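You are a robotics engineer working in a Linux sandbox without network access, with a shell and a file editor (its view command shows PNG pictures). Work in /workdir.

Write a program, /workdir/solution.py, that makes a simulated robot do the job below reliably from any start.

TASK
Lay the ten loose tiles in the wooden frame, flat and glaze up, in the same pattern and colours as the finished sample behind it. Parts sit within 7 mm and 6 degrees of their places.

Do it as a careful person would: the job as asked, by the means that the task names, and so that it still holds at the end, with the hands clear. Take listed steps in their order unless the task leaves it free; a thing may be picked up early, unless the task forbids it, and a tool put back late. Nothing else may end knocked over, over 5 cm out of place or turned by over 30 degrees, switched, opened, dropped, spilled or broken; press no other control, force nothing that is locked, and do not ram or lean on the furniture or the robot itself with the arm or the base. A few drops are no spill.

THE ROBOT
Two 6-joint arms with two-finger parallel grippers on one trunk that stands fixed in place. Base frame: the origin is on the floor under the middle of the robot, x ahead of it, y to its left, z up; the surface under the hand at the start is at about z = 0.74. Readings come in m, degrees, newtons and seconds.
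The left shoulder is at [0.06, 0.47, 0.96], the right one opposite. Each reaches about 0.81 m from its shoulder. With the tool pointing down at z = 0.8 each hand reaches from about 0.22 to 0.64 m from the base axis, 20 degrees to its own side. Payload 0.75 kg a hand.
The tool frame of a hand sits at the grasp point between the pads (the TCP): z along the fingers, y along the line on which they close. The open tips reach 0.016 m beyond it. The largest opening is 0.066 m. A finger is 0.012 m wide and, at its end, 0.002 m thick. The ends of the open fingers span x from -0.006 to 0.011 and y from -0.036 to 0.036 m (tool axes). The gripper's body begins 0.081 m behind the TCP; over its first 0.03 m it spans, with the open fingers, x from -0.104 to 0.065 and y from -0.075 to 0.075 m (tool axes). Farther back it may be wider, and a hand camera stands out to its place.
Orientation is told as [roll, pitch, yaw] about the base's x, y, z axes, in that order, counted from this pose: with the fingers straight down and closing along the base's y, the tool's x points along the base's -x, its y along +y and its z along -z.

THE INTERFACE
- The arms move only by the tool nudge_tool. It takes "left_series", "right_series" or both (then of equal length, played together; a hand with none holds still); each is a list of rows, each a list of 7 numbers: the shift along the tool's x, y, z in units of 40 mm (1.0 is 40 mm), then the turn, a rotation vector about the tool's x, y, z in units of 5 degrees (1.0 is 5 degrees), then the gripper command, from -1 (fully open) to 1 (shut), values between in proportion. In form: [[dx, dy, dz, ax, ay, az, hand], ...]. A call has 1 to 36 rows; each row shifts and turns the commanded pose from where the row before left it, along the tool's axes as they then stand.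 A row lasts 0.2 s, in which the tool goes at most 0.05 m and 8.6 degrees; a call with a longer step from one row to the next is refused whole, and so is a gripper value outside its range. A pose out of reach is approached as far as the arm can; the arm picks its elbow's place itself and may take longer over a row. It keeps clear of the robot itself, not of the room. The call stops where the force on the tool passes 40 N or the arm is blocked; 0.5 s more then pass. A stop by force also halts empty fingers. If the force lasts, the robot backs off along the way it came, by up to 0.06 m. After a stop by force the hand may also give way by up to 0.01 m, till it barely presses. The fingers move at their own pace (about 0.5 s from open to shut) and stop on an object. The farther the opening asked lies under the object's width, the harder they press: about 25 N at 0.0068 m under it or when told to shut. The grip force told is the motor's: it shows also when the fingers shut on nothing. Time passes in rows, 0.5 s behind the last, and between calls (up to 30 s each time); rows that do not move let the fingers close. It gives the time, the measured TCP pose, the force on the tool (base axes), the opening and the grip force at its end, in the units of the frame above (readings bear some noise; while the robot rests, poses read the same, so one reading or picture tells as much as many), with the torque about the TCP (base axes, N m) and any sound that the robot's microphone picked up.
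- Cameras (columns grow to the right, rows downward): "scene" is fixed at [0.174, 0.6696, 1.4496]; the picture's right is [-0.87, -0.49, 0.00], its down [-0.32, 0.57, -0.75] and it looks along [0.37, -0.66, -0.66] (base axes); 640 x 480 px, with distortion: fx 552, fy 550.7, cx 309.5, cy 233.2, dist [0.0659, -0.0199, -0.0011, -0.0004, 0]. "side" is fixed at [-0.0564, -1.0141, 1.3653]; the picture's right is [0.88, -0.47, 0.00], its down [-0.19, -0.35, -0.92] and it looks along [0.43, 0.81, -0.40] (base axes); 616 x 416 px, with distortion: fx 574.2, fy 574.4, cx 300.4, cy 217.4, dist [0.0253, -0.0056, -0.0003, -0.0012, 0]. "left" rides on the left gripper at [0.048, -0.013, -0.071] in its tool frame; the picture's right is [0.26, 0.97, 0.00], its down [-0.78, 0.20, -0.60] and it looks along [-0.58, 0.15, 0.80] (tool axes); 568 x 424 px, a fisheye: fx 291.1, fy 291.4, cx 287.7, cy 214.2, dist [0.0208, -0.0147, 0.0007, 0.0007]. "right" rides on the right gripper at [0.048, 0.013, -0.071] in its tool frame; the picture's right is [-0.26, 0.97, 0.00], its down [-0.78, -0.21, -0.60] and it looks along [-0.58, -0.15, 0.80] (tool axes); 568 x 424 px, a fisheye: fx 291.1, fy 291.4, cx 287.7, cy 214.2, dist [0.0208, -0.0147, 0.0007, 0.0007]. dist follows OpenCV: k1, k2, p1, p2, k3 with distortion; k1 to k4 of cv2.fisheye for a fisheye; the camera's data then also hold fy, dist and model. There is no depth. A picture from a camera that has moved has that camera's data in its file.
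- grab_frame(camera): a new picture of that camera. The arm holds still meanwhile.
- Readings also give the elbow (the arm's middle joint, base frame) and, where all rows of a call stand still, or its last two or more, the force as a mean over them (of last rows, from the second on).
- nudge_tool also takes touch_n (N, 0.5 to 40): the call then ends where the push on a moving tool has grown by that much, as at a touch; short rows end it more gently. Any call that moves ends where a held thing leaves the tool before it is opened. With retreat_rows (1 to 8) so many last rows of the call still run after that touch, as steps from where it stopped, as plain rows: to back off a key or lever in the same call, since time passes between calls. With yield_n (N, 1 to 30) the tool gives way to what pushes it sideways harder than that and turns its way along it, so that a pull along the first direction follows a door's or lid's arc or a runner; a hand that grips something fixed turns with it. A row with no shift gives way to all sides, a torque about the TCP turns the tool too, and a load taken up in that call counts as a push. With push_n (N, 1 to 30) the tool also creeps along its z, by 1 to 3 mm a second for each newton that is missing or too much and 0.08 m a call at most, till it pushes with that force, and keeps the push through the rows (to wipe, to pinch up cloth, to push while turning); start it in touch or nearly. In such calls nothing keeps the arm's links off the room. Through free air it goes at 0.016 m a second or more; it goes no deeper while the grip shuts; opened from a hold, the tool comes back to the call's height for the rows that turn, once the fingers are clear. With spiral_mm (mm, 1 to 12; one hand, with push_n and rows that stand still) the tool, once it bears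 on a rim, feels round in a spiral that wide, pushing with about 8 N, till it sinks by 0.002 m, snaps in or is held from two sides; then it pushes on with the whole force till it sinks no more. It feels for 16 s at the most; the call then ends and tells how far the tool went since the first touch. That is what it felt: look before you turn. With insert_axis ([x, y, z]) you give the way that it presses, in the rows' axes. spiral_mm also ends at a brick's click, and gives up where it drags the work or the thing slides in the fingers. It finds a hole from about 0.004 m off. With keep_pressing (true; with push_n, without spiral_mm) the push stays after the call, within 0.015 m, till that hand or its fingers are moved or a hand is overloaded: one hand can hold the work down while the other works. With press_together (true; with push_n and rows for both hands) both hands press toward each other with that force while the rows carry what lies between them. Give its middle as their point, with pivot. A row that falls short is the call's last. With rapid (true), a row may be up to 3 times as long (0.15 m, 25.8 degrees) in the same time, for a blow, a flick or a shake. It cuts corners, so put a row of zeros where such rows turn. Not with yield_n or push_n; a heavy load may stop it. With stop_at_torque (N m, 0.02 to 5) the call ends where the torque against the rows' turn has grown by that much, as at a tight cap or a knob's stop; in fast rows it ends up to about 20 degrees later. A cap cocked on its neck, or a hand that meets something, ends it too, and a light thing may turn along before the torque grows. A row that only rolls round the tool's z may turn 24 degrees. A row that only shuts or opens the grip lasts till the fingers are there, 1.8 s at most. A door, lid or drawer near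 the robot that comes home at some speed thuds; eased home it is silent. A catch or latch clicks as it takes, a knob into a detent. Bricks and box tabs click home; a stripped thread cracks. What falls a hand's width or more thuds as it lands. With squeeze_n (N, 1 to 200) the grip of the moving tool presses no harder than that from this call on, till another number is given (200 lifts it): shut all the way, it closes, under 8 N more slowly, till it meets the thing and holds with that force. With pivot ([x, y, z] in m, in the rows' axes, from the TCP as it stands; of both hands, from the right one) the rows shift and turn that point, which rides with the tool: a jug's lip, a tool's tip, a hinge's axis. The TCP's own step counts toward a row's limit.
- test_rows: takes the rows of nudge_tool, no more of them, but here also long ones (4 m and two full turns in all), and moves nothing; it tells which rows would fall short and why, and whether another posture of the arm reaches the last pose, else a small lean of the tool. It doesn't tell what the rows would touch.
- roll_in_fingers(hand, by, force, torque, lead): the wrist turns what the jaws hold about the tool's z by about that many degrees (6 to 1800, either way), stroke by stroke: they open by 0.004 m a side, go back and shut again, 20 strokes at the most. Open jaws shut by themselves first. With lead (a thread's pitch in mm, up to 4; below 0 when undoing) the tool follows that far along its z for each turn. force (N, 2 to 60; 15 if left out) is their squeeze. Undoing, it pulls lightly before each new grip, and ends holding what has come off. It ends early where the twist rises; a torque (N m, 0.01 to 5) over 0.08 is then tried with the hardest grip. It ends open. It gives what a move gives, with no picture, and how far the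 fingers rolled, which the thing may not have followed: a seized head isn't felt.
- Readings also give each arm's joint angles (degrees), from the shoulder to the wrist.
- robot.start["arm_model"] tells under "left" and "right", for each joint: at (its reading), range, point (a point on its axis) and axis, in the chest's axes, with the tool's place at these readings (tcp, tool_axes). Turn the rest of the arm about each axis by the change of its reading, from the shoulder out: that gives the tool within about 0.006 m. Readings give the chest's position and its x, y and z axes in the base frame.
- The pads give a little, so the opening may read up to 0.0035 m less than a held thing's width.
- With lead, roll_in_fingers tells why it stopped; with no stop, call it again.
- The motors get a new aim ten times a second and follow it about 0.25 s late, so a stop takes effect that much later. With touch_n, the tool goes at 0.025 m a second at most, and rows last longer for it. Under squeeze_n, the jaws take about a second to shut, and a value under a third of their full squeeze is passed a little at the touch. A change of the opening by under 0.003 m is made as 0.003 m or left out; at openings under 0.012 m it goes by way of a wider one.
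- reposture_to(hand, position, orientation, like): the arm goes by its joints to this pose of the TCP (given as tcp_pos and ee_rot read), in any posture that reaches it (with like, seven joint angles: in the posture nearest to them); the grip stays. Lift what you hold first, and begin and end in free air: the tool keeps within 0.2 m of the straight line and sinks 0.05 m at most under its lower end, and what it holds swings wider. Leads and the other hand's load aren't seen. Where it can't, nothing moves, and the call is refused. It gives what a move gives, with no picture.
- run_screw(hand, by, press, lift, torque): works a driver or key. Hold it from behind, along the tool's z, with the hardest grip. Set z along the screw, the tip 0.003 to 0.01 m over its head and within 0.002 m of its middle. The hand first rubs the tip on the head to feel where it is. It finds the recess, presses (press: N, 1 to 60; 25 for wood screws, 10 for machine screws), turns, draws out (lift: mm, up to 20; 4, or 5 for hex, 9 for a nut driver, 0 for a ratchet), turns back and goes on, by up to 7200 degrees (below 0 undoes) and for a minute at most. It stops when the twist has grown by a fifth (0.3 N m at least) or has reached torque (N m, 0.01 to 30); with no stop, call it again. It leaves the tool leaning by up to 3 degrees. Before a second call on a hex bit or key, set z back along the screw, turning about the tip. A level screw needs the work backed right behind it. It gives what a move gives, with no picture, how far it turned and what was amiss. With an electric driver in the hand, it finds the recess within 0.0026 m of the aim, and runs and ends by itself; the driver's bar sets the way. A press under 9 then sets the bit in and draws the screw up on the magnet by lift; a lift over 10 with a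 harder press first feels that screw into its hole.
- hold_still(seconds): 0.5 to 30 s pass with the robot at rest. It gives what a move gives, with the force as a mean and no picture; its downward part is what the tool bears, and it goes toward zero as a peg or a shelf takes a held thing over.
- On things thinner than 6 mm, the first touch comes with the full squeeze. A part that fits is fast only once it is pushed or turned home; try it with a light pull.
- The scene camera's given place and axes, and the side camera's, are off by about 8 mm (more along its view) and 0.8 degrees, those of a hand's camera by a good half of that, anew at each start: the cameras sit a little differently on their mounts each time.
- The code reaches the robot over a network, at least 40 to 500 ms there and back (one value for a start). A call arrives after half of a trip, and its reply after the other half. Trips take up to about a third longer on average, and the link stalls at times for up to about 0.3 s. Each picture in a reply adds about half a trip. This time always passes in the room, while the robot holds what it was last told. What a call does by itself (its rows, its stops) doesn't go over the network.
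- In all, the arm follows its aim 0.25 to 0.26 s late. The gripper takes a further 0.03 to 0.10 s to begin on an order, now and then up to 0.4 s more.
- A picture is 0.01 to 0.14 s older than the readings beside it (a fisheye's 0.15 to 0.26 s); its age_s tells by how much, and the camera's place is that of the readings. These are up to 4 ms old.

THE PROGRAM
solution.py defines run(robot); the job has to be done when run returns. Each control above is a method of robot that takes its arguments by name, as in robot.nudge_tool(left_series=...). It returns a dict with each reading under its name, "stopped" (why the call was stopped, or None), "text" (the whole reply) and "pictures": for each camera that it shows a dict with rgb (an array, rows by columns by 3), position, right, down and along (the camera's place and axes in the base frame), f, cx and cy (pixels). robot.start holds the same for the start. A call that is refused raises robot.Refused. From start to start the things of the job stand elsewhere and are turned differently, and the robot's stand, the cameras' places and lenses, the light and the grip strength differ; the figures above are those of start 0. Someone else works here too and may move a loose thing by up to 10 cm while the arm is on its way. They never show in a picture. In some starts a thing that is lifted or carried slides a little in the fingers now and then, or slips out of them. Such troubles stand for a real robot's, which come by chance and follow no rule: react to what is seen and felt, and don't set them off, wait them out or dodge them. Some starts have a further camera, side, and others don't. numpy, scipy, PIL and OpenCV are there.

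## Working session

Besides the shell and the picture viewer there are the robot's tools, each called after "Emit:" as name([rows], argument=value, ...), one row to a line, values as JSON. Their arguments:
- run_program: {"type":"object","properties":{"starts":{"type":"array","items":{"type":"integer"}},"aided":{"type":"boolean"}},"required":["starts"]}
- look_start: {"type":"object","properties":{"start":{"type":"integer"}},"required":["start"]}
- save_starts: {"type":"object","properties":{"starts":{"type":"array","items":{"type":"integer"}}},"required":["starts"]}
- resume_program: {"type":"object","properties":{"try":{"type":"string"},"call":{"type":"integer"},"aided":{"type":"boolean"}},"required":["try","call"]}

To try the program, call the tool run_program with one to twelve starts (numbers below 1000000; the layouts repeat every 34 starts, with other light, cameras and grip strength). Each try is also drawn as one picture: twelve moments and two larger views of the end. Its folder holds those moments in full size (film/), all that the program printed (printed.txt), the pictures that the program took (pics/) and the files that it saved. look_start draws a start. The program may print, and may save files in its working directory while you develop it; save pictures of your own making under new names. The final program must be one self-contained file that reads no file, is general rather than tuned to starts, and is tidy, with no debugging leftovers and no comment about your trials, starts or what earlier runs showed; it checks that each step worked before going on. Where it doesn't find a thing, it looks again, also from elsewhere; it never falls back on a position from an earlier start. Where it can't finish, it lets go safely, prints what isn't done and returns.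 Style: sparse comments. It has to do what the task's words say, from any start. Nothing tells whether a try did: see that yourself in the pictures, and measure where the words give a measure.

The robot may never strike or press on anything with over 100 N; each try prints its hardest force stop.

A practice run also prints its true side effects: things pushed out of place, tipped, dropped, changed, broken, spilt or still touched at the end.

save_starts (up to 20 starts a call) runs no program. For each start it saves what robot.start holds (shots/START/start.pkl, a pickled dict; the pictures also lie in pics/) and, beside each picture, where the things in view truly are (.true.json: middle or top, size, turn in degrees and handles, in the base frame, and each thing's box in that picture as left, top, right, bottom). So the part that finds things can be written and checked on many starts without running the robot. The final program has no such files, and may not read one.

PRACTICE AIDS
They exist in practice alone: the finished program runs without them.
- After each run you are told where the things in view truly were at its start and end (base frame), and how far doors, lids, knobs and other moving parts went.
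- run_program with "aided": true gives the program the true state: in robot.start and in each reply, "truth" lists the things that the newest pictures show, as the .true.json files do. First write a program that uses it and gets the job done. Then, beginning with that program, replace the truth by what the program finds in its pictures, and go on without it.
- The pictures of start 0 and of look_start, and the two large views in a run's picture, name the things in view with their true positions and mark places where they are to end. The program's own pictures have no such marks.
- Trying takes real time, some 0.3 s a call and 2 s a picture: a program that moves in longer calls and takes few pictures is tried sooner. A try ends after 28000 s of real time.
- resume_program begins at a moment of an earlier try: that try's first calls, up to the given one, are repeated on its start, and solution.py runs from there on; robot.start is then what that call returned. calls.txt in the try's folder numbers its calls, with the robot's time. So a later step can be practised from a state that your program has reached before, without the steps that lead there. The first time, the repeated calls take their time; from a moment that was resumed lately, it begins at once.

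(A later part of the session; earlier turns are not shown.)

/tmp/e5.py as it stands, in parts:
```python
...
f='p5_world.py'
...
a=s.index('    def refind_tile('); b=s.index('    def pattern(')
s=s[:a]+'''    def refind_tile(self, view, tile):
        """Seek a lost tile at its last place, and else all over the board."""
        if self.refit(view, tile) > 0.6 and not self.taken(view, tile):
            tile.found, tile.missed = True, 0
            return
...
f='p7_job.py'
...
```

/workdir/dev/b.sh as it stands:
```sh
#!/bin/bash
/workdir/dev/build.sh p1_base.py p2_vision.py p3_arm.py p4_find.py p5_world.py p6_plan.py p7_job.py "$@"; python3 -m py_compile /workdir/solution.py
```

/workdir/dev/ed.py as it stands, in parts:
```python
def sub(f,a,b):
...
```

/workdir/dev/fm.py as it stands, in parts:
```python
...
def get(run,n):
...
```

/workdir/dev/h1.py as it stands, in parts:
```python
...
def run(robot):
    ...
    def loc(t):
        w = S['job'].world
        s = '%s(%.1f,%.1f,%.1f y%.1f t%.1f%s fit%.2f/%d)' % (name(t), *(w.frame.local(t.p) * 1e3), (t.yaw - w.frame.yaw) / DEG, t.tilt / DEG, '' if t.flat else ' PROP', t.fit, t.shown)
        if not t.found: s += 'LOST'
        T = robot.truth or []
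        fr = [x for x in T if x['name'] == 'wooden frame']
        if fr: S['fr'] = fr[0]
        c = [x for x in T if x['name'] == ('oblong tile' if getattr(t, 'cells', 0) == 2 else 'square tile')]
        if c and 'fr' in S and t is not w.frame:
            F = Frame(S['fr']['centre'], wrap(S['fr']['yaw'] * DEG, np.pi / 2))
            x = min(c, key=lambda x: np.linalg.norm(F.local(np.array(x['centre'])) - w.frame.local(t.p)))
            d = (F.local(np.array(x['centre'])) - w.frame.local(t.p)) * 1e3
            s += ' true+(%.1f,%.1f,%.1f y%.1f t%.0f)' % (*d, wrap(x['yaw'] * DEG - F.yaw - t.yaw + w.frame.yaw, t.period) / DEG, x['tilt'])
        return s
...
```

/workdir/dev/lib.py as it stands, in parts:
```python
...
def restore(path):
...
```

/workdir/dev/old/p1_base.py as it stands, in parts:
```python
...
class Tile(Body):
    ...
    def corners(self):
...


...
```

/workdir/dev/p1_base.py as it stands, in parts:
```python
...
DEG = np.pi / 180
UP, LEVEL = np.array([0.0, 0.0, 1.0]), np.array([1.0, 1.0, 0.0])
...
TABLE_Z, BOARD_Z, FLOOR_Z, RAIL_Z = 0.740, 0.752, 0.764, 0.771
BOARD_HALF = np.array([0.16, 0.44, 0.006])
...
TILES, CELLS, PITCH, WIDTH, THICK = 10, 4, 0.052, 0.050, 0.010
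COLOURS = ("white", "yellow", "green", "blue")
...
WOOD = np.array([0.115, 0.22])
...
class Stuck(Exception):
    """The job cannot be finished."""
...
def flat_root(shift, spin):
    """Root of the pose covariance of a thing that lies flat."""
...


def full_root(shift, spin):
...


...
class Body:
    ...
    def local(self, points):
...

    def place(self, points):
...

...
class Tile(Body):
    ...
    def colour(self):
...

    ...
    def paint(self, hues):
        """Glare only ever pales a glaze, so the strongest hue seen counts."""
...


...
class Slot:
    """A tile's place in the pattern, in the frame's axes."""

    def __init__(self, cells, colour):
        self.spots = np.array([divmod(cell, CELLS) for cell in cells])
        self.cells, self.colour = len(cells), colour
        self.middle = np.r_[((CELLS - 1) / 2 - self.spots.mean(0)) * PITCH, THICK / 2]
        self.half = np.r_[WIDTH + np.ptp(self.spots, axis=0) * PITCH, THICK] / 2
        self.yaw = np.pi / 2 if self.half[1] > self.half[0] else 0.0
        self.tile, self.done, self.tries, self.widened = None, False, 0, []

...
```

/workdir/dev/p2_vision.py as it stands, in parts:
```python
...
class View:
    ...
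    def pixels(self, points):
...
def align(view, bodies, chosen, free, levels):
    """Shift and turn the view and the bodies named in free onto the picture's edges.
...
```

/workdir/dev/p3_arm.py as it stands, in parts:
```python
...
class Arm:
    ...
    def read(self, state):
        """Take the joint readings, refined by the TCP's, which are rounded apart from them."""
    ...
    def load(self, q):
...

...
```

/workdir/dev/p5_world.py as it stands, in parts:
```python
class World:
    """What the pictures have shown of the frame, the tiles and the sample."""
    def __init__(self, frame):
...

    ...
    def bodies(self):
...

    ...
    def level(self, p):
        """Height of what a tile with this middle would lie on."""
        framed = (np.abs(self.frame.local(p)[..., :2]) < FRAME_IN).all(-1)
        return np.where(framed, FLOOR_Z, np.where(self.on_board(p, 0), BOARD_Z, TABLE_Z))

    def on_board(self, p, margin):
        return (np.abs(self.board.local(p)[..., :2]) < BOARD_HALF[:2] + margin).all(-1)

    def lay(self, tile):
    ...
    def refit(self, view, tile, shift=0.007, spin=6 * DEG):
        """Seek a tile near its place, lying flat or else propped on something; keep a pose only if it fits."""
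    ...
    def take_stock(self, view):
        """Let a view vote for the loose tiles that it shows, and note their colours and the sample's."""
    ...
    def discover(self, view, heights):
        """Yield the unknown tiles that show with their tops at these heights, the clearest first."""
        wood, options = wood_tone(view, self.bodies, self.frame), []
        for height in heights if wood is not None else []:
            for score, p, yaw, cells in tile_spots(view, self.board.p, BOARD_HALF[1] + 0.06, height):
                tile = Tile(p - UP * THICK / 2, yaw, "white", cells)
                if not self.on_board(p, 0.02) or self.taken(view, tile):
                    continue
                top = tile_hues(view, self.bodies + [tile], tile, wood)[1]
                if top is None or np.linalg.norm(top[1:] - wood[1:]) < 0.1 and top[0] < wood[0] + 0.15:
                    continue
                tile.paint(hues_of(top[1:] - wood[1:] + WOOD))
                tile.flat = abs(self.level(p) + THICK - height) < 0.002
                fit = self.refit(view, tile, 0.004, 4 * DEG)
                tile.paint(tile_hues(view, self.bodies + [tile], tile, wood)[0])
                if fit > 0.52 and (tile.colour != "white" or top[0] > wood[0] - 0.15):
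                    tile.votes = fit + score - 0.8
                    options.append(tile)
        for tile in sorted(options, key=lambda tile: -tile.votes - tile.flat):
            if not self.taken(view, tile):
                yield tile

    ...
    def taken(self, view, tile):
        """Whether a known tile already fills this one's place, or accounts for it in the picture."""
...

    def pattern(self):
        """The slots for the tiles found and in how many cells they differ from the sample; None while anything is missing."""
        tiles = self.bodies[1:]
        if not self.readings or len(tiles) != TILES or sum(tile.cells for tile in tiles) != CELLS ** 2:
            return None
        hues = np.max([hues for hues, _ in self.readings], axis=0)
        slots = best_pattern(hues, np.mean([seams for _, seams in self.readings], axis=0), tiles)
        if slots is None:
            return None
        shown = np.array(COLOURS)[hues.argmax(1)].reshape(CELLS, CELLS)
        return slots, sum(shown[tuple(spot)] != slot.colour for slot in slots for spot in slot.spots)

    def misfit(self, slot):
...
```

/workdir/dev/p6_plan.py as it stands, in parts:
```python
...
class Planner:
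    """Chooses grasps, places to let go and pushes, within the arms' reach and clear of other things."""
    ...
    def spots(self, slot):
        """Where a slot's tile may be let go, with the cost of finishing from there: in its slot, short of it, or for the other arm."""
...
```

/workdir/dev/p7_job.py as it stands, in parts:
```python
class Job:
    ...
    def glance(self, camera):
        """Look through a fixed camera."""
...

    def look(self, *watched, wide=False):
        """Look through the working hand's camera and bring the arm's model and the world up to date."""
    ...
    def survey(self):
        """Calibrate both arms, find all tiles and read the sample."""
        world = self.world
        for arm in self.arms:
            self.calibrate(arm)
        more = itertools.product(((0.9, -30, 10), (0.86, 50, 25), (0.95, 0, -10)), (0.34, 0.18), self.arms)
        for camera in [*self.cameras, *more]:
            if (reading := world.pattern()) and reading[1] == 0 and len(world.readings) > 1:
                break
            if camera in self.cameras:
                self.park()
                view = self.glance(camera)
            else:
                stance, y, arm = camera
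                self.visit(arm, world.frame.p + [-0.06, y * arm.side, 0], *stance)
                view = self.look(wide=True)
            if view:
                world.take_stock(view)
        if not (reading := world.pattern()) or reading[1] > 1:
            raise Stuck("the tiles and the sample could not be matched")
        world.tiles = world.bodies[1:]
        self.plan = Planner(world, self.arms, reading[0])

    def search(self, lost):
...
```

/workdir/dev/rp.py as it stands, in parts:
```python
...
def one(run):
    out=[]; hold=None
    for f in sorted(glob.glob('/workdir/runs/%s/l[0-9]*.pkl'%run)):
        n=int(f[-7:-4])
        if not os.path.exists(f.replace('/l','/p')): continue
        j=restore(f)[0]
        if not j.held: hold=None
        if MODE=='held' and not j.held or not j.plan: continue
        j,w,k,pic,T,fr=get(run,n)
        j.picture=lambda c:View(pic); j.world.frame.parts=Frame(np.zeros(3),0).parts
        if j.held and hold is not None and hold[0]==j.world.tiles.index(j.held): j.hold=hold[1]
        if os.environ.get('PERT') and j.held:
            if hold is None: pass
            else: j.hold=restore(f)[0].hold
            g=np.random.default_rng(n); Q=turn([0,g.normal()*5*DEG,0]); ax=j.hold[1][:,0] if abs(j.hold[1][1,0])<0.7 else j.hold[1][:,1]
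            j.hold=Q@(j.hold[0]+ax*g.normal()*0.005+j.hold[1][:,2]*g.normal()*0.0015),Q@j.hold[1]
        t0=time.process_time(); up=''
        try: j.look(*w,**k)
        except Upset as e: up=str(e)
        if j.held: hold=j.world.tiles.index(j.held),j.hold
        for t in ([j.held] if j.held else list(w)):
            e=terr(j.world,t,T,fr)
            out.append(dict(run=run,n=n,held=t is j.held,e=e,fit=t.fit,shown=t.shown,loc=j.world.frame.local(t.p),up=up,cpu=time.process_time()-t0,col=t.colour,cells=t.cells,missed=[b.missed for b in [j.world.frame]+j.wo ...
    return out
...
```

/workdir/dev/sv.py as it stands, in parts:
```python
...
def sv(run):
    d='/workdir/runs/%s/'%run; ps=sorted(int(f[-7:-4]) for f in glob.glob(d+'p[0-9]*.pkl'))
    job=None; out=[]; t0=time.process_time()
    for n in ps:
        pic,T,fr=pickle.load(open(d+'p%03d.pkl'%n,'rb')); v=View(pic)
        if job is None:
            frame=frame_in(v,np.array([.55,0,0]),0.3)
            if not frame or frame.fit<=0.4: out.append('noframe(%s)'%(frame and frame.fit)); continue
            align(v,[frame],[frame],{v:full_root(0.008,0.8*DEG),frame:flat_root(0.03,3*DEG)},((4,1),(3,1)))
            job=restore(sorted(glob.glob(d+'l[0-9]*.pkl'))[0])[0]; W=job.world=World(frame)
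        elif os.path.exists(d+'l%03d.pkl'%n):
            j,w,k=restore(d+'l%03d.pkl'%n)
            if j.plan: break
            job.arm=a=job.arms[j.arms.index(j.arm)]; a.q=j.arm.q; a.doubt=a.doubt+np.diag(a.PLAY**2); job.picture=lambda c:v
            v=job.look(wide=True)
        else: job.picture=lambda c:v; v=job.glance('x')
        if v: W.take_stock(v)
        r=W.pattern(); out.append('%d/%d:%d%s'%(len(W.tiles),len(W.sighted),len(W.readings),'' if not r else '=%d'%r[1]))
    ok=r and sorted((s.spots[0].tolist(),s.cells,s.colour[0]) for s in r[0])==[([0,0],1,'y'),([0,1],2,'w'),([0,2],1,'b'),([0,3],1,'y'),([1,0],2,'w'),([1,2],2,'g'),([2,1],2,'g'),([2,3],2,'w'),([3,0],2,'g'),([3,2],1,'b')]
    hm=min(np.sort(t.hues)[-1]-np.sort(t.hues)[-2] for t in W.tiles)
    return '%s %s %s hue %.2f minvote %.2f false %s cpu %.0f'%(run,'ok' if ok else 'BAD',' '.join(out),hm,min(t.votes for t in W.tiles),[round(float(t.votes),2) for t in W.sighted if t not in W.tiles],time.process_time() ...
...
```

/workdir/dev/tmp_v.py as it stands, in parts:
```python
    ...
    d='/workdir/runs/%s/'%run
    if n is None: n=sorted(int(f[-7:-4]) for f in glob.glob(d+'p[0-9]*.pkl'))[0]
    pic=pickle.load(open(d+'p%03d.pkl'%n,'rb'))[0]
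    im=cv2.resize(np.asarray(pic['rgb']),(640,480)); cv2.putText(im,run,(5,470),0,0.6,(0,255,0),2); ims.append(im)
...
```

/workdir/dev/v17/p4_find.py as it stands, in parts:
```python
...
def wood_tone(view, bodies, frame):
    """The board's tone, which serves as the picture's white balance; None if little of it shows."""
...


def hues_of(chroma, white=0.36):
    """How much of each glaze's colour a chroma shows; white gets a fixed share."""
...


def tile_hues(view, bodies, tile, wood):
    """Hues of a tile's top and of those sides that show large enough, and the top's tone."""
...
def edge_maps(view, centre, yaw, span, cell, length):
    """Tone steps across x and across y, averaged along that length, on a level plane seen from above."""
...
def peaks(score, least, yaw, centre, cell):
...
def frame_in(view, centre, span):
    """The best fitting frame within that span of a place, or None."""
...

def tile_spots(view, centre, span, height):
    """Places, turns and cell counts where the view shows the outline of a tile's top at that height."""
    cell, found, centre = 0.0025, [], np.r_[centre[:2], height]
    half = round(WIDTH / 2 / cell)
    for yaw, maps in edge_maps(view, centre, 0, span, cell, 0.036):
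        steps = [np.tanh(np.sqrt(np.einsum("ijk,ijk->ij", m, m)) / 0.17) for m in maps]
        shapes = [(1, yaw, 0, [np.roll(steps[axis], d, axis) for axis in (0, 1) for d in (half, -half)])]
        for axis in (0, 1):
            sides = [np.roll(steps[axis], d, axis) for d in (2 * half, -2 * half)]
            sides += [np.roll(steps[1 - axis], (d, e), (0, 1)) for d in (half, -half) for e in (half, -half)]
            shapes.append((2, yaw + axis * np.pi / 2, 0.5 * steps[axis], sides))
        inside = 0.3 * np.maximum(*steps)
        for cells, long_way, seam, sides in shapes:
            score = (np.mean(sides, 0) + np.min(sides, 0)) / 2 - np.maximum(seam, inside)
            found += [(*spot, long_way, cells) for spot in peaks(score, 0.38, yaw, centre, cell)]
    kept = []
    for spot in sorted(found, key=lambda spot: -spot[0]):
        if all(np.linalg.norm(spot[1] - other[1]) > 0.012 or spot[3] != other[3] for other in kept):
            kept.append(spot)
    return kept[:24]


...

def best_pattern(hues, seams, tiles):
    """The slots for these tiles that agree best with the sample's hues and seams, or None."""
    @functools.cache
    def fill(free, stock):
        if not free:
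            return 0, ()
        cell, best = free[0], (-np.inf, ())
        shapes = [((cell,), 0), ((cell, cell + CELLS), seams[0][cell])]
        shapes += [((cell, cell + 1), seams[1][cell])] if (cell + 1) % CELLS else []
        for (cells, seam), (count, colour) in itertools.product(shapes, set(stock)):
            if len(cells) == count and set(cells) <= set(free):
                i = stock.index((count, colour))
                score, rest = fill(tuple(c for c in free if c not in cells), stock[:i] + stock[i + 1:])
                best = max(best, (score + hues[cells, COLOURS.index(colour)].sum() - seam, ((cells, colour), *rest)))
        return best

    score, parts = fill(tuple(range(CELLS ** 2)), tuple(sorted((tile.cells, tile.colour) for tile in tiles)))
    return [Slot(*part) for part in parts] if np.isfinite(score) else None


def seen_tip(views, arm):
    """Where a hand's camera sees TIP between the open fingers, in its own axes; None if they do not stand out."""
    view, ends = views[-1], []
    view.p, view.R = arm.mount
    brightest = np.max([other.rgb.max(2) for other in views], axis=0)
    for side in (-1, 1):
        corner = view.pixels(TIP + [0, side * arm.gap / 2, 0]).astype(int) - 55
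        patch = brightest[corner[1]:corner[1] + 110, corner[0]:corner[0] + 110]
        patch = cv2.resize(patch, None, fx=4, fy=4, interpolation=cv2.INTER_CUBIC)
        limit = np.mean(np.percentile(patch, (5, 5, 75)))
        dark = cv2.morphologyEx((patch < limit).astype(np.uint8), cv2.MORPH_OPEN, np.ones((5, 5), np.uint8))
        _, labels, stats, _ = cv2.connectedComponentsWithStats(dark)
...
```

View /workdir/view/a.png

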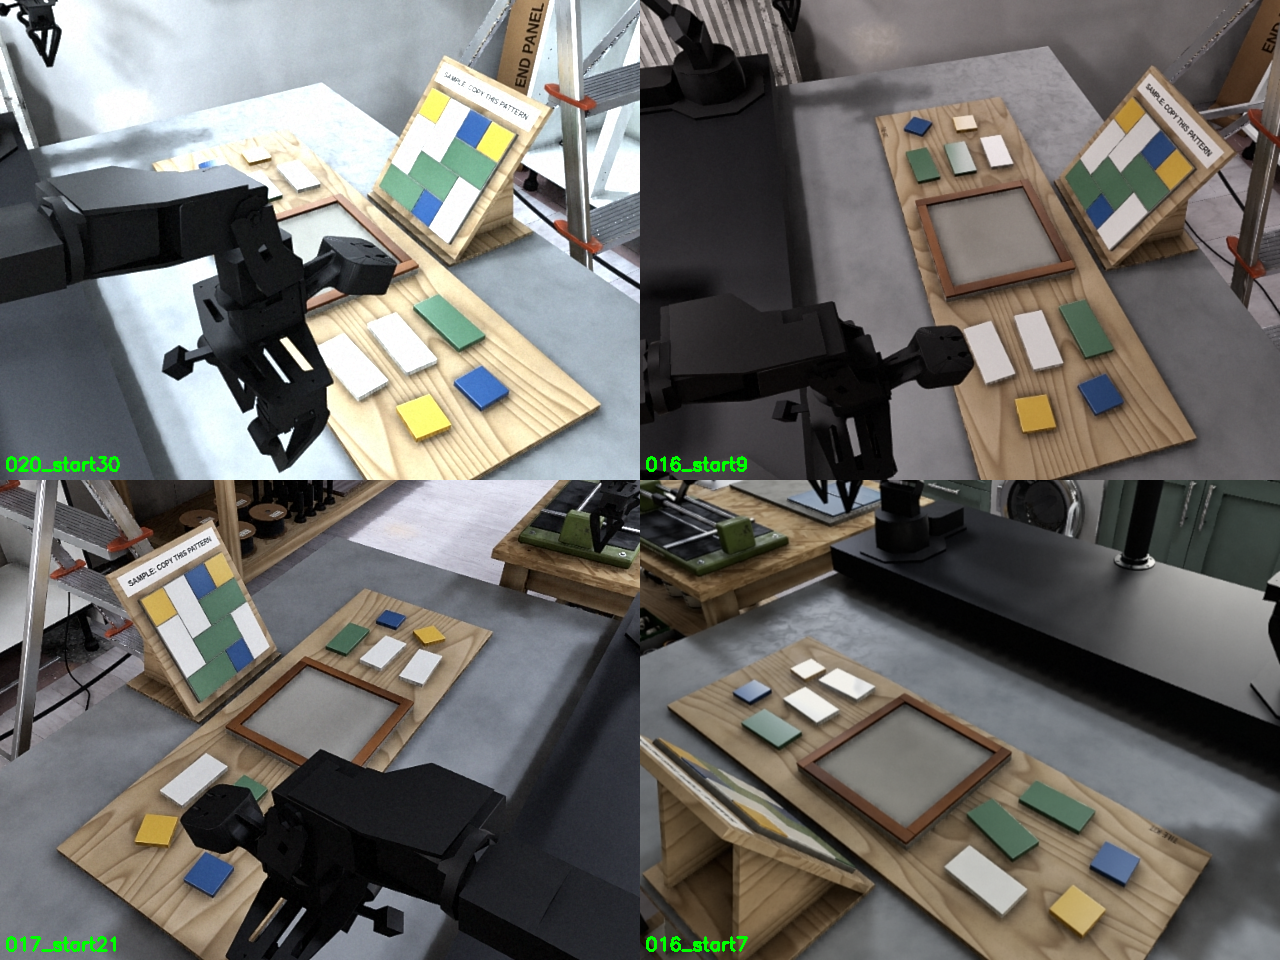

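```bash
cd /workdir/dev && cat > sv2.py <<'E'
"""verbose survey replay: sv2.py RUN"""
from rp import *
run=sys.argv[1]; N=int(sys.argv[2])
d='/workdir/runs/%s/'%run; ps=sorted(int(f[-7:-4]) for f in glob.glob(d+'p[0-9]*.pkl'))
job=None; ims=[]
for n in ps[:N]:
    pic,T,fr=pickle.load(open(d+'p%03d.pkl'%n,'rb')); v=View(pic)
    if job is None:
        frame=frame_in(v,np.array([.55,0,0]),0.3)
        if not frame or frame.fit<=0.4: continue
        align(v,[frame],[frame],{v:full_root(0.008,0.8*DEG),frame:flat_root(0.03,3*DEG)},((4,1),(3,1)))
        job=restore(sorted(glob.glob(d+'l[0-9]*.pkl'))[0])[0]; W=job.world=World(frame)
    elif os.path.exists(d+'l%03d.pkl'%n):
        j,w,k=restore(d+'l%03d.pkl'%n)
        if j.plan: break
        job.arm=a=job.arms[j.arms.index(j.arm)]; a.q=j.arm.q; a.doubt=a.doubt+np.diag(a.PLAY**2); job.picture=lambda c:v
        job.look(wide=True)
    else: job.picture=lambda c:v; job.glance('x')
    W.take_stock(v)
    im=np.asarray(pic['rgb']).copy()
    for t in W.sighted:
        px=v.pixels(t.place(t.corners[[1,3,7,5]])).astype(int); cv2.polylines(im,[px],True,(0,255,0) if t in W.tiles else (255,0,0),1); cv2.putText(im,t.colour[0]+'%.1f'%t.votes,tuple(px.mean(0).astype(int)-[12,0]),0,0.4,(255,0,255),1)
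    im=cv2.resize(im,(568,424)); cv2.putText(im,str(n),(5,415),0,0.6,(0,255,0),2); ims.append(im)
    r=W.pattern()
    print(n,r and r[1],[ '%s%d(%d,%d)%s'%(t.colour[0],t.cells,*(W.frame.local(t.p)[:2]*1e3),np.round(t.hues[1:],2)) for t in W.tiles if np.sort(t.hues)[-1]<0.6 and t.hues[1:].max()>0.12])
    if W.readings:
        h=np.max([h for h,_ in W.readings],0); print('   sample',''.join(np.array(COLOURS,'U1')[h.argmax(1)]),np.round(h[:,1:].max(1),2))
ims=ims[1:7]+[0*ims[0]]*6
cv2.imwrite('/workdir/view/a.png',np.vstack([np.hstack(ims[k:k+2]) for k in range(0,6,2)])[:,:,::-1])
E
python3 sv2.py 016_start7 4; python3 sv2.py 017_start21 10;  python3 sv2.py 016_start9 7
```

```text
3 None ['w1(49,-352)[0.  0.  0.2]', 'b1(-44,351)[0.   0.   0.49]', 'w2(90,-236)[0.   0.34 0.  ]']
5 None ['b1(-43,353)[0.   0.   0.49]', 'w1(48,-351)[0.  0.  0.2]', 'w2(89,-235)[0.   0.34 0.  ]']
7 1 ['b1(-45,353)[0.   0.   0.49]']
   sample ywbywwggwggwggbw [0.71 0.01 0.87 0.97 0.01 0.01 0.87 0.86 0.01 0.79 0.82 0.01 0.77 0.77 0.74 0.01]
9 1 ['b1(-43,353)[0.   0.   0.49]']
   sample ywbywwggwggwggbw [0.71 0.01 0.87 0.97 0.01 0.01 0.87 0.86 0.01 0.79 0.82 0.01 0.77 0.77 0.74 0.01]
3 None []
   sample ywbywwggwggwggbw [0.84 0.01 0.8  0.66 0.01 0.   0.91 0.87 0.01 0.93 0.93 0.   0.85 0.97 0.98 0.  ]
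5 None []
   sample ywbywwggwggwggbw [0.84 0.01 0.8  0.66 0.01 0.   0.91 0.87 0.01 0.93 0.93 0.   0.85 0.97 0.98 0.  ]
7 2 ['w2(5,237)[0.13 0.22 0.  ]']
   sample ywbywwggwggwggbw [0.84 0.01 0.87 0.97 0.01 0.01 0.91 0.87 0.01 0.93 0.93 0.01 0.85 0.97 0.98 0.01]
9 2 ['w2(5,236)[0.13 0.22 0.  ]']
   sample ywbywwggwggwggbw [0.84 0.01 0.87 0.97 0.01 0.01 0.91 0.87 0.01 0.93 0.93 0.01 0.85 0.97 0.98 0.01]
12 2 ['w2(5,236)[0.13 0.22 0.  ]']
   sample ywbywwggwggwggbw [0.84 0.01 0.87 0.97 0.01 0.01 0.91 0.87 0.01 0.93 0.93 0.01 0.85 0.97 0.98 0.01]
14 2 ['w2(5,-236)[0.12 0.   0.  ]', 'w2(5,236)[0.13 0.22 0.  ]']
   sample ywbywwggwggwggbw [0.84 0.02 0.87 0.97 0.03 0.02 0.91 0.87 0.03 0.93 0.93 0.02 0.88 0.97 0.98 0.03]
16 2 ['w2(5,-236)[0.12 0.   0.  ]', 'w2(5,235)[0.13 0.24 0.  ]']
   sample ywbywwggwggwggbw [0.84 0.02 0.87 0.97 0.03 0.02 0.91 0.87 0.03 0.93 0.93 0.02 0.88 0.97 0.98 0.03]
18 2 ['w2(4,-236)[0.12 0.   0.  ]', 'w2(5,236)[0.13 0.24 0.  ]']
   sample ywbywwggwggwggbw [0.84 0.02 0.87 0.97 0.03 0.02 0.91 0.87 0.03 0.94 0.94 0.02 0.88 0.97 0.99 0.03]
19 2 ['w2(5,-236)[0.12 0.   0.  ]', 'w2(5,236)[0.13 0.24 0.  ]']
   sample ywbywwggwggwggbw [1.   0.05 0.91 1.   0.06 0.06 0.91 0.87 0.06 0.94 0.94 0.05 0.88 0.97 0.99 0.06]
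21 0 ['w2(5,-236)[0.12 0.   0.  ]']
   sample ywbywwggwggwggbw [1.   0.05 0.91 1.   0.06 0.06 0.91 0.87 0.06 0.94 0.94 0.05 0.88 0.97 0.99 0.06]
3 None ['w2(5,236)[0.   0.18 0.  ]', 'w1(51,352)[0.13 0.   0.  ]']
   sample ywbywwggwggwggbw [1.   0.01 0.95 1.   0.02 0.01 0.96 0.93 0.01 0.97 1.   0.01 0.98 1.   1.   0.01]
5 None []
   sample ywbywwggwggwggbw [1.   0.01 0.95 1.   0.02 0.01 0.96 0.93 0.01 0.97 1.   0.01 0.98 1.   1.   0.01]
7 None []
   sample ywbywwggwggwggbw [1.   0.01 0.95 1.   0.02 0.01 0.96 0.93 0.01 0.97 1.   0.01 0.98 1.   1.   0.01]
9 None []
   sample ywbywwggwggwggbw [1.   0.01 0.95 1.   0.02 0.01 0.96 0.93 0.01 0.97 1.   0.01 0.98 1.   1.   0.01]
12 None []
   sample ywbywwggwggwggbw [1.   0.01 0.95 1.   0.02 0.01 0.96 0.93 0.01 0.97 1.   0.01 0.98 1.   1.   0.01]
14 None []
   sample ywbywwggwggwggbw [1.   0.01 0.95 1.   0.02 0.01 0.96 0.93 0.01 0.97 1.   0.01 0.98 1.   1.   0.01]
16 None []
   sample ywbywwggwggwggbw [1.   0.01 0.95 1.   0.02 0.01 0.96 0.93 0.01 0.97 1.   0.01 0.98 1.   1.   0.01]
```

View /workdir/view/a.png

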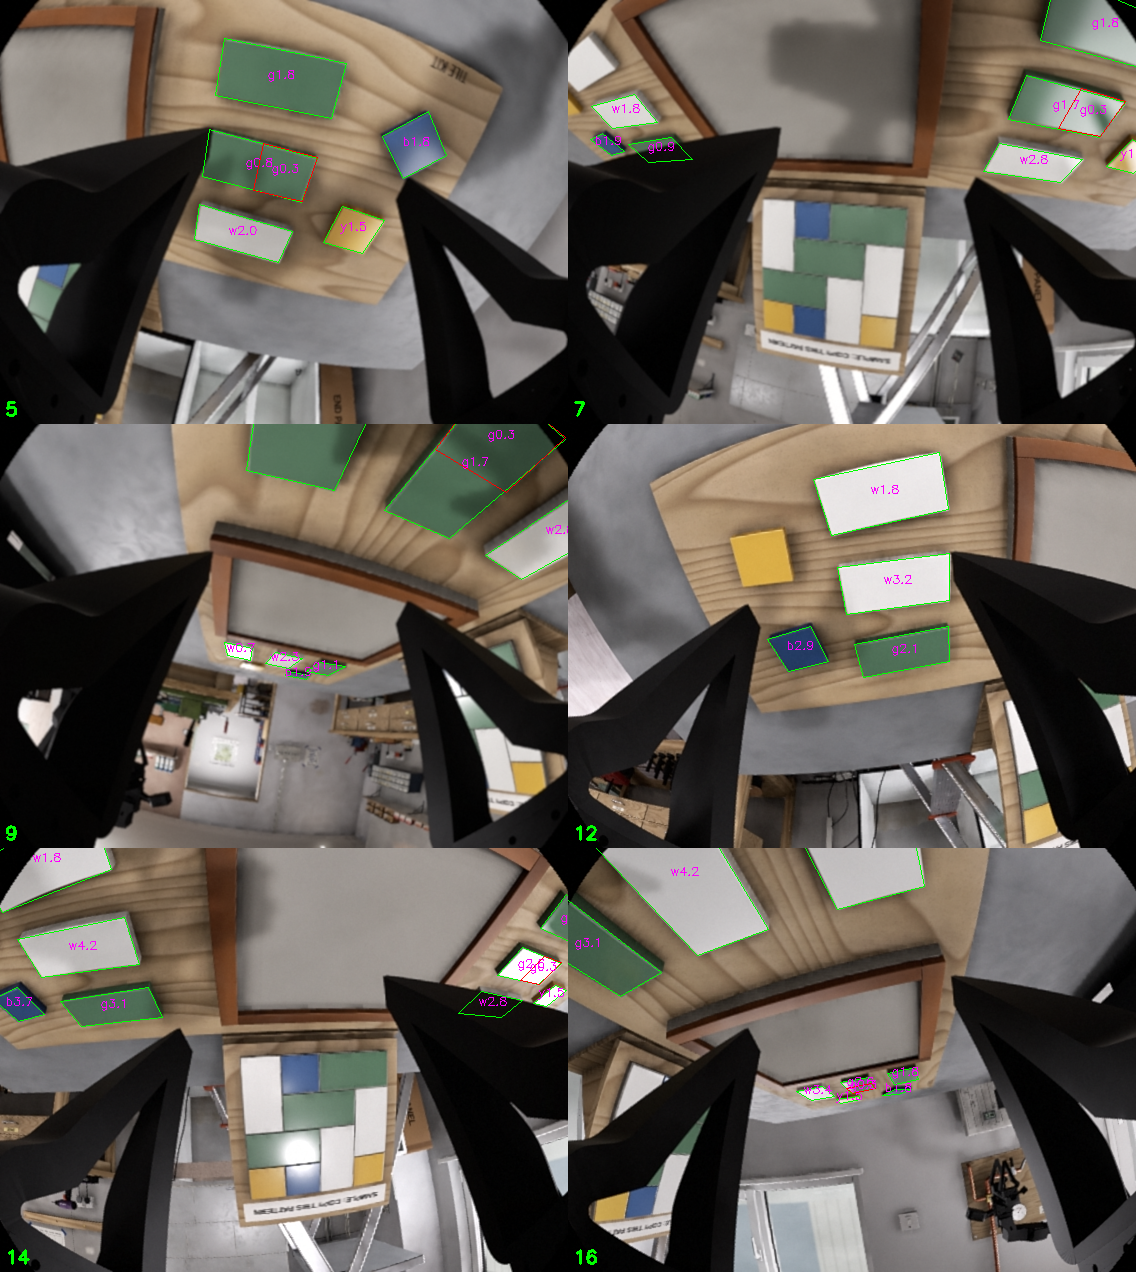

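```bash
cd /workdir/dev && cat > tmp_v.py <<'E'
from fm import *
j,w,k,pic,T,fr=get('016_start9',12)
v=View(pic); j.picture=lambda c:v; j.look(wide=True); W=j.world
print([ (np.round(np.array(x['centre'])*1e3),x['yaw']) for x in T if x['name']=='square tile'], W.frame.p, fr['centre'])
W.tiles=[]
wood=wood_tone(v,W.bodies,W.frame); print(wood)
for score,p,yaw,cells in tile_spots(v,W.board.p,0.5,BOARD_Z+THICK):
    tile=Tile(p-UP*THICK/2,yaw,'white',cells); top=tile_hues(v,W.bodies+[tile],tile,wood)[1]
    if top is not None:
        tile.paint(hues_of(top[1:]-wood[1:]+WOOD)); fit=W.refit(v,tile,0.004,4*DEG)
        print('%.2f'%score,p*1e3,yaw/DEG,cells,top-wood,tile.colour,'%.2f'%fit,tile.flat)
c=np.array([x['centre'] for x in T if x['name']=='square tile']); 
ims=[]
for yaw,maps in edge_maps(v,np.r_[W.board.p[:2],BOARD_Z+THICK],0,0.5,0.0025,0.036):
    steps=[np.tanh(np.sqrt((m*m).sum(2))/0.17) for m in maps]
    if round(yaw/DEG) in (0,5,10,85): ims.append(np.dstack([steps[0],steps[1],0*steps[0]]))
cv2.imwrite('/workdir/view/a.png',cv2.resize((np.hstack([i[120:280,0:200] for i in ims])*255).astype(np.uint8),None,fx=2,fy=2,interpolation=0))
E
python3 tmp_v.py
```

```text
Traceback (most recent call last):
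  File "/workdir/dev/tmp_v.py", line 4, in <module>
    print([ (np.round(np.array(x['centre'])*1e3),x['yaw']) for x in T if x['name']=='square tile'], W.frame.p, fr['centre'])
                                                                                                               ~~^^^^^^^^^^
TypeError: 'NoneType' object is not subscriptable
```

View /workdir/view/a.png

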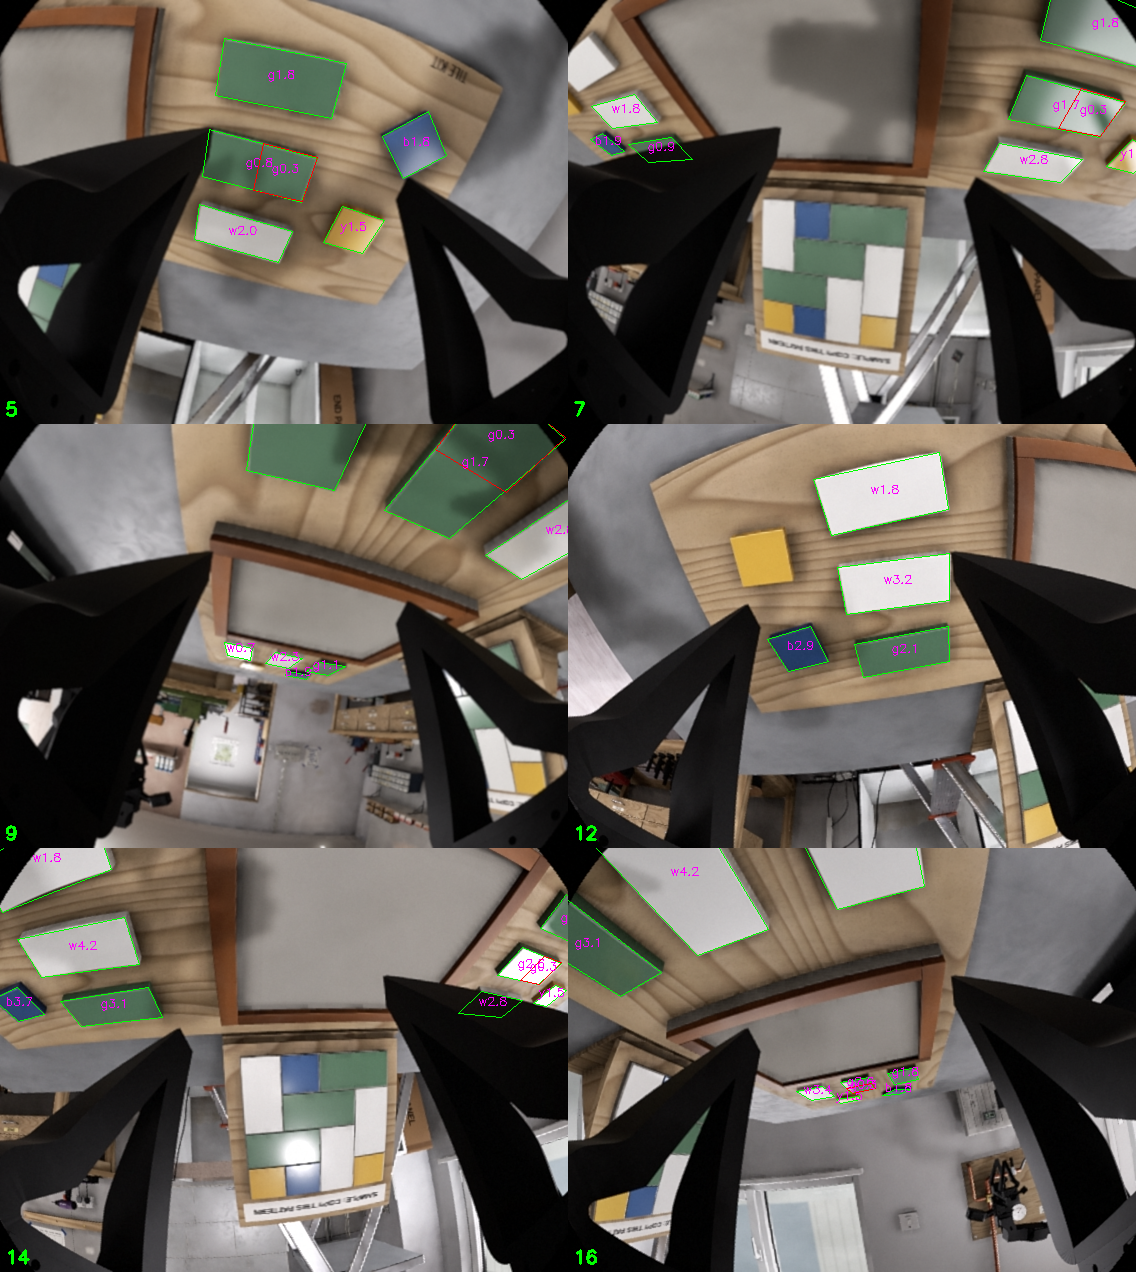

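```bash
cd /workdir/dev && sed -i "s/, fr\['centre'\])/)/" tmp_v.py && python3 tmp_v.py
```

```text
[(array([486., 330., 757.]), -41.0), (array([595., 310., 757.]), -94.0), (array([ 608., -387.,  757.]), 8.0), (array([ 500., -390.,  757.]), -96.0)] [ 0.55 -0.04  0.76]
[2.98 0.12 0.22]
0.99 [ 467.52 -280.19  762.  ] 94.99999999999999 2 [ 0.32 -0.11 -0.22] white 0.95 True
0.98 [ 501.43 -395.01  762.  ] 85.0 1 [0.05 0.05 0.49] yellow 0.50 True
0.98 [ 607.53 -395.89  762.  ] 14.999999999999998 1 [-0.39 -0.43 -0.72] blue 0.85 True
0.95 [ 637.27 -281.25  762.  ] 90.0 2 [-0.17 -0.36 -0.17] green 0.87 True
0.81 [ 554.77 -283.75  762.  ] 90.0 2 [ 0.32 -0.11 -0.22] white 0.93 True
0.78 [ 937.67 -362.42  762.  ] 165.0 2 [ 0.17 -0.12 -0.23] white 0.00 True
0.72 [ 933.06 -361.26  762.  ] 65.0 1 [ 0.23 -0.12 -0.23] white 0.45 False
0.71 [ 588.89 -346.87  762.  ] 35.0 1 [-0.13  0.01  0.02] white 0.00 True
0.68 [ 957.06 -367.66  762.  ] 170.0 2 [ 0.21 -0.12 -0.24] white 0.51 False
0.68 [ 947.6  -145.34  762.  ] 5.0 2 [ 0.26 -0.13 -0.24] white 0.00 True
0.65 [ 933.85 -263.01  762.  ] 50.0 1 [ 0.26 -0.12 -0.23] white 0.00 True
0.64 [ 950.44 -324.83  762.  ] 45.0 2 [ 0.26 -0.12 -0.23] white 0.00 True
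0.63 [ 926.74 -343.44  762.  ] 55.0 2 [ 0.25 -0.12 -0.23] white 0.00 True
0.62 [ 620.37 -392.3   762.  ] 5.0 2 [-0.38 -0.32 -0.62] blue 0.00 True
0.62 [ 900.94 -342.51  762.  ] 45.0 1 [-0.32 -0.12 -0.24] white 0.00 True
0.62 [ 901.1  -294.26  762.  ] 50.0 1 [-0.21 -0.11 -0.24] white 0.00 True
0.61 [ 464.78 -201.2   762.  ] 14.999999999999998 1 [0.03 0.   0.  ] white 0.00 True
0.60 [ 551.05 -305.62  762.  ] 40.0 1 [ 0.32 -0.11 -0.22] white 0.00 True
0.60 [ 907.86 -188.98  762.  ] 50.0 1 [-0.46  0.26  0.11] white 0.00 True
0.59 [ 468.94 -303.68  762.  ] 50.0 1 [ 0.32 -0.11 -0.22] white 0.00 True
0.59 [ 917.37 -198.14  762.  ] 29.999999999999996 1 [-0.48  0.29  0.16] white 0.00 True
0.59 [ 464.31 -252.35  762.  ] 45.0 1 [ 0.32 -0.11 -0.22] white 0.00 True
0.58 [1026.76 -127.27  762.  ] 85.0 1 [ 0.11 -0.14 -0.23] white 0.00 True
0.58 [ 621.05 -347.6   762.  ] 59.99999999999999 1 [-0.25  0.01  0.02] white 0.00 True
```

```bash
cd /workdir/dev && cat > tmp_e.py <<'E'
from ed import sub
s=open('p4_find.py').read()
a=s.index('def best_pattern'); b=s.index('def seen_tip')
s=s[:a]+'''def best_pattern(hues, seams, tiles):
    """Slots with these tiles in them, coloured and arranged to agree best with the tiles' and the sample's hues and its seams."""
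    @functools.cache
    def fill(free, stock):
        if not free:
            return 0, ()
        cell, options = min(free), [(-np.inf, ())]
        shapes = [((cell,), 0), ((cell, cell + CELLS), seams[0][cell])]
        shapes += [((cell, cell + 1), seams[1][cell])] if (cell + 1) % CELLS else []
        for (cells, seam), tile in itertools.product(shapes, tiles):
            if tile in stock and len(cells) == tile.cells and free.issuperset(cells):
                agreement = sum(hues[cell] + tile.hues for cell in cells)
                score, rest = fill(free.difference(cells), stock - {tile})
                options.append((score + agreement.max() - seam, ((cells, COLOURS[agreement.argmax()], tile), *rest)))
        return max(options, key=lambda option: option[0])

    return [Slot(*part) for part in fill(frozenset(range(CELLS ** 2)), frozenset(tiles))[1]]


'''+s[b:]
open('p4_find.py','w').write(s)
sub('p1_base.py','def __init__(self, cells, colour):\n        self.spots','def __init__(self, cells, colour, tile):\n        self.spots')
sub('p1_base.py','self.tile, self.done, self.tries, self.widened = None, False, 0, []','self.tile, self.done, self.tries, self.widened = tile, False, 0, []')
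sub('p5_world.py','''        """The slots for the tiles found and in how many cells they differ from the sample; None while anything is missing."""
        tiles = self.bodies[1:]
        if not self.readings or len(tiles) != TILES or sum(tile.cells for tile in tiles) != CELLS ** 2:
            return None
''','''        """The slots for the tiles found, and how many cells and tiles seem to be of another colour; no slots while anything is missing."""
        tiles = self.bodies[1:]
        if not self.readings or len(tiles) != TILES or sum(tile.cells for tile in tiles) != CELLS ** 2:
            return [], np.inf
''')
sub('p5_world.py','''        if slots is None:
            return None
        shown = np.array(COLOURS)[hues.argmax(1)].reshape(CELLS, CELLS)
        return slots, sum(shown[tuple(spot)] != slot.colour for slot in slots for spot in slot.spots)
''','''        shown = np.array(COLOURS)[hues.argmax(1)].reshape(CELLS, CELLS)
        return slots, sum(colour != slot.colour for slot in slots for colour in (slot.tile.colour, *shown[tuple(slot.spots.T)]))
''')
sub('p7_job.py','''            if (reading := world.pattern()) and reading[1] == 0 and len(world.readings) > 1:''','''            if len(world.readings) > 1 and world.pattern()[1] == 0:''')
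sub('p7_job.py','''        if not (reading := world.pattern()) or reading[1] > 1:
            raise Stuck("the tiles and the sample could not be matched")
        world.tiles = world.bodies[1:]
        self.plan = Planner(world, self.arms, reading[0])
''','''        slots, doubts = world.pattern()
        if doubts > 2:
            raise Stuck("the tiles and the sample could not be matched")
        for slot in slots:
            slot.tile.paint(2.0 * (np.array(COLOURS) == slot.colour))
        world.tiles = world.bodies[1:]
        self.plan = Planner(world, self.arms, slots)
''')
sub('p4_find.py','''def tile_spots(view, centre, span, height):
    """Places, turns and cell counts where the view shows the outline of a tile's top at that height."""
    cell, found, centre = 0.0025, [], np.r_[centre[:2], height]
    half = round(WIDTH / 2 / cell)
    for yaw, maps in edge_maps(view, centre, 0, span, cell, 0.036):''','''def tile_spots(view, board, height):
    """Places over the board, turns and cell counts where the view shows the outline of a tile's top at that height."""
    cell, found, centre = 0.0025, [], np.r_[board.p[:2], height]
    half = round(WIDTH / 2 / cell)
    for yaw, maps in edge_maps(view, centre, 0, BOARD_HALF[1] + 0.06, cell, 0.036):''')
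sub('p4_find.py','''            found += [(*spot, long_way, cells) for spot in peaks(score, 0.38, yaw, centre, cell)]''','''            found += [(*spot, long_way, cells) for spot in peaks(score, 0.38, yaw, centre, cell)
                      if (np.abs(board.local(spot[1])) < BOARD_HALF + 0.02)[:2].all()]''')
sub('p5_world.py','tile_spots(view, self.board.p, BOARD_HALF[1] + 0.06, height)','tile_spots(view, self.board, height)')
sub('p5_world.py','if not self.on_board(p, 0.02) or self.taken(view, tile):','if self.taken(view, tile):')
sub('p5_world.py','if fit > 0.52 and (tile.colour','if fit > 0.62 - 0.2 * score and (tile.colour')
sub('p5_world.py','''        return np.where(framed, FLOOR_Z, np.where(self.on_board(p, 0), BOARD_Z, TABLE_Z))

    def on_board(self, p, margin):
        return (np.abs(self.board.local(p)[..., :2]) < BOARD_HALF[:2] + margin).all(-1)
''','''        aboard = (np.abs(self.board.local(p)[..., :2]) < BOARD_HALF[:2]).all(-1)
        return np.where(framed, FLOOR_Z, np.where(aboard, BOARD_Z, TABLE_Z))
''')
sub('sv.py',"r=W.pattern(); out","r=W.pattern(); r=r[0] and r; out")
sub('sv2.py',"r and r[1],","r[1],")
E
python3 tmp_e.py && grep -n "on_board\|Slot(" *.py | grep -v "^p[0-9]_.*class" | head; ./b.sh && time python3 sv.py '016_start*' '017_start*' '018_start*' '020_start*'
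```

```text
lib.py:31:        S=Slot(x['cells'],x['colour']); S.tile,S.done,S.tries,S.widened=w.tiles[x['tile']],x['done'],x['tries'],x['widened']; pl.slots.append(S)
p4_find.py:159:    return [Slot(*part) for part in fill(frozenset(range(CELLS ** 2)), frozenset(tiles))[1]]
tmp_e.py:20:    return [Slot(*part) for part in fill(frozenset(range(CELLS ** 2)), frozenset(tiles))[1]]
tmp_e.py:68:sub('p5_world.py','if not self.on_board(p, 0.02) or self.taken(view, tile):','if self.taken(view, tile):')
tmp_e.py:70:sub('p5_world.py','''        return np.where(framed, FLOOR_Z, np.where(self.on_board(p, 0), BOARD_Z, TABLE_Z))
tmp_e.py:72:    def on_board(self, p, margin):
016_start10 ok 10/10:1=2 10/11:1=0 10/11:2=0 10/12:2=0 10/12:2=0 10/12:3=0 10/12:3=0 hue 0.21 minvote 1.45 false [0.5, 0.56] cpu 8
016_start11 ok 10/10:1=0 10/10:1=0 10/10:2=0 10/11:2=0 10/11:2=0 10/11:3=0 10/11:3=0 hue 0.27 minvote 1.38 false [0.5] cpu 8
016_start13 ok 9/9:1 10/10:1=0 10/10:2=0 10/11:2=0 10/11:2=0 10/11:3=0 10/11:3=0 hue 0.22 minvote 0.84 false [0.55] cpu 8
016_start2 ok 10/10:1=0 10/10:1=0 10/10:2=0 10/11:2=0 10/11:2=0 10/11:3=0 10/12:3=0 hue 0.25 minvote 1.47 false [0.44, 0.41] cpu 8
016_start24 ok 9/9:1 9/9:1 9/9:2 10/11:2=0 10/11:2=0 10/11:3=0 10/11:3=0 hue 0.27 minvote 1.54 false [0.46] cpu 7
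016_start3 ok 10/10:1=0 10/10:1=0 10/10:2=0 10/12:2=0 10/12:2=0 10/12:3=0 10/13:3=0 hue 0.26 minvote 1.42 false [0.54, 0.31, 0.42] cpu 8
016_start4 ok 10/10:1=2 10/10:1=0 10/10:2=0 10/11:2=0 10/11:2=0 10/11:3=0 10/11:3=0 10/11:4=0 10/11:4=0 hue 0.21 minvote 2.47 false [0.37] cpu 11
016_start6 ok 10/10:1=4 10/10:1=0 10/10:2=0 10/11:2=0 10/11:2=0 10/11:3=0 10/11:3=0 10/11:4=0 10/11:5=0 10/11:5=0 10/11:5=0 10/11:5=0 10/11:5=0 10/11:6=0 10/11:7=0 hue 0.23 minvote 4.00 false [0.44] cpu 17
016_start7 ok 10/10:0 10/10:0 10/10:1=1 10/10:1=1 10/10:1=0 10/10:2=0 10/10:2=0 10/10:2=0 10/10:3=0 10/10:3=0 10/10:3=0 10/10:3=0 10/10:3=0 10/10:4=0 10/10:5=0 hue 0.27 minvote 3.53 false [] cpu 17
016_start8 ok 10/10:1=0 10/10:1=0 10/10:2=0 10/11:2=0 10/11:2=0 10/11:3=0 10/11:3=0 hue 0.28 minvote 1.01 false [0.48] cpu 8
016_start9 ok 9/9:1 9/10:1 9/10:2 10/12:2=0 10/12:2=0 10/12:3=0 10/12:3=0 10/12:4=0 10/12:5=0 10/12:5=0 10/12:5=0 10/12:5=0 10/12:5=0 10/12:6=0 10/12:7=0 hue 0.28 minvote 2.63 false [0.33, 0.41] cpu 17
017_start12 ok 9/9:1 10/10:1=0 10/10:2=0 10/11:2=0 10/11:2=0 10/11:3=0 10/11:3=0 hue 0.26 minvote 1.31 false [0.44] cpu 9
017_start15 ok 10/10:0 10/11:0 10/11:1=1 10/12:1=1 10/12:1=0 10/12:2=0 10/12:2=0 hue 0.25 minvote 1.39 false [0.32, 0.49] cpu 9
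017_start16 ok 10/10:1=0 10/10:1=0 10/10:2=0 10/11:2=0 10/11:2=0 10/11:3=0 10/11:3=0 hue 0.22 minvote 1.66 false [0.45] cpu 10
017_start17 ok 8/8:1 8/8:1 9/9:2 10/11:2=0 10/11:2=0 10/11:3=0 10/11:3=0 hue 0.28 minvote 1.46 false [0.44] cpu 8
017_start18 ok 10/10:1=0 10/10:1=0 10/10:2=0 10/11:2=0 10/11:2=0 10/11:3=0 10/11:3=0 hue 0.23 minvote 1.45 false [0.48] cpu 9
017_start19 ok 9/9:1 10/10:1=0 10/10:2=0 10/11:2=0 10/11:2=0 10/11:3=0 10/11:3=0 hue 0.27 minvote 0.71 false [0.51] cpu 8
017_start20 ok 10/10:1=0 10/10:1=0 10/10:2=0 10/11:2=0 10/11:2=0 10/11:3=0 10/11:3=0 hue 0.27 minvote 1.51 false [0.54] cpu 9
017_start21 ok 8/8:1 9/9:1 10/10:2=1 10/11:2=1 10/11:2=1 10/11:3=1 10/11:3=1 10/11:4=1 10/11:5=1 10/11:5=0 hue 0.24 minvote 0.83 false [0.5] cpu 11
017_start22 ok 10/10:1=0 10/10:1=0 10/10:2=0 10/11:2=0 10/11:2=0 10/11:3=0 10/12:3=0 hue 0.23 minvote 1.51 false [0.41, 0.29] cpu 8
017_start23 ok 10/11:1=0 10/11:1=0 10/11:2=0 10/12:2=0 10/12:2=0 10/12:3=0 10/12:3=0 hue 0.20 minvote 1.80 false [0.32, 0.56] cpu 9
017_start25 ok 7/7:1 7/7:1 8/8:2 10/11:2=1 10/11:2=0 10/11:3=0 10/11:3=0 10/11:4=0 hue 0.27 minvote 1.63 false [0.57] cpu 8
017_start26 ok 10/10:1=1 10/10:1=0 10/10:2=0 10/10:2=0 10/10:2=0 10/10:3=0 10/11:3=0 hue 0.17 minvote 1.66 false [0.46] cpu 8
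018_start27 ok 9/9:1 10/10:1=0 10/10:2=0 10/12:2=0 10/12:2=0 10/12:3=0 10/13:3=0 hue 0.29 minvote 0.77 false [0.51, 0.36, 0.47] cpu 8
018_start28 ok 9/9:1 10/10:1=0 10/10:2=0 10/11:2=0 10/11:2=0 10/11:3=0 10/11:3=0 hue 0.26 minvote 0.78 false [0.45] cpu 8
020_start29 ok 10/10:1=0 10/11:1=0 10/11:2=0 10/12:2=0 10/12:2=0 10/12:3=0 10/13:3=0 hue 0.26 minvote 1.48 false [0.4, 0.29, 0.48] cpu 9
020_start30 ok noframe(None) 5/5:0 9/9:0 9/10:1 10/12:1=1 10/12:1=1 10/12:2=0 10/12:2=0 10/12:3=0 10/12:3=0 10/12:3=0 10/12:3=0 10/12:3=0 10/12:3=0 10/12:4=0 10/12:5=0 10/12:6=0 10/12:7=0 10/12:7=0 10/12:7=0 10/12:7=0 10/12:7=0 hue 0.18 minvote 4.16 false [0.34, 0.54] cpu 24
020_start31 ok 8/8:1 8/8:1 8/8:2 9/10:2 10/11:2=0 10/11:3=0 10/11:3=0 hue 0.23 minvote 0.77 false [0.34] cpu 7
020_start32 ok 10/10:1=1 10/10:1=0 10/10:2=0 10/12:2=0 10/12:2=0 10/12:3=0 10/12:3=0 hue 0.25 minvote 1.49 false [0.46, 0.38] cpu 8
real	2m26.112s
user	4m38.265s
sys	0m9.228s
```

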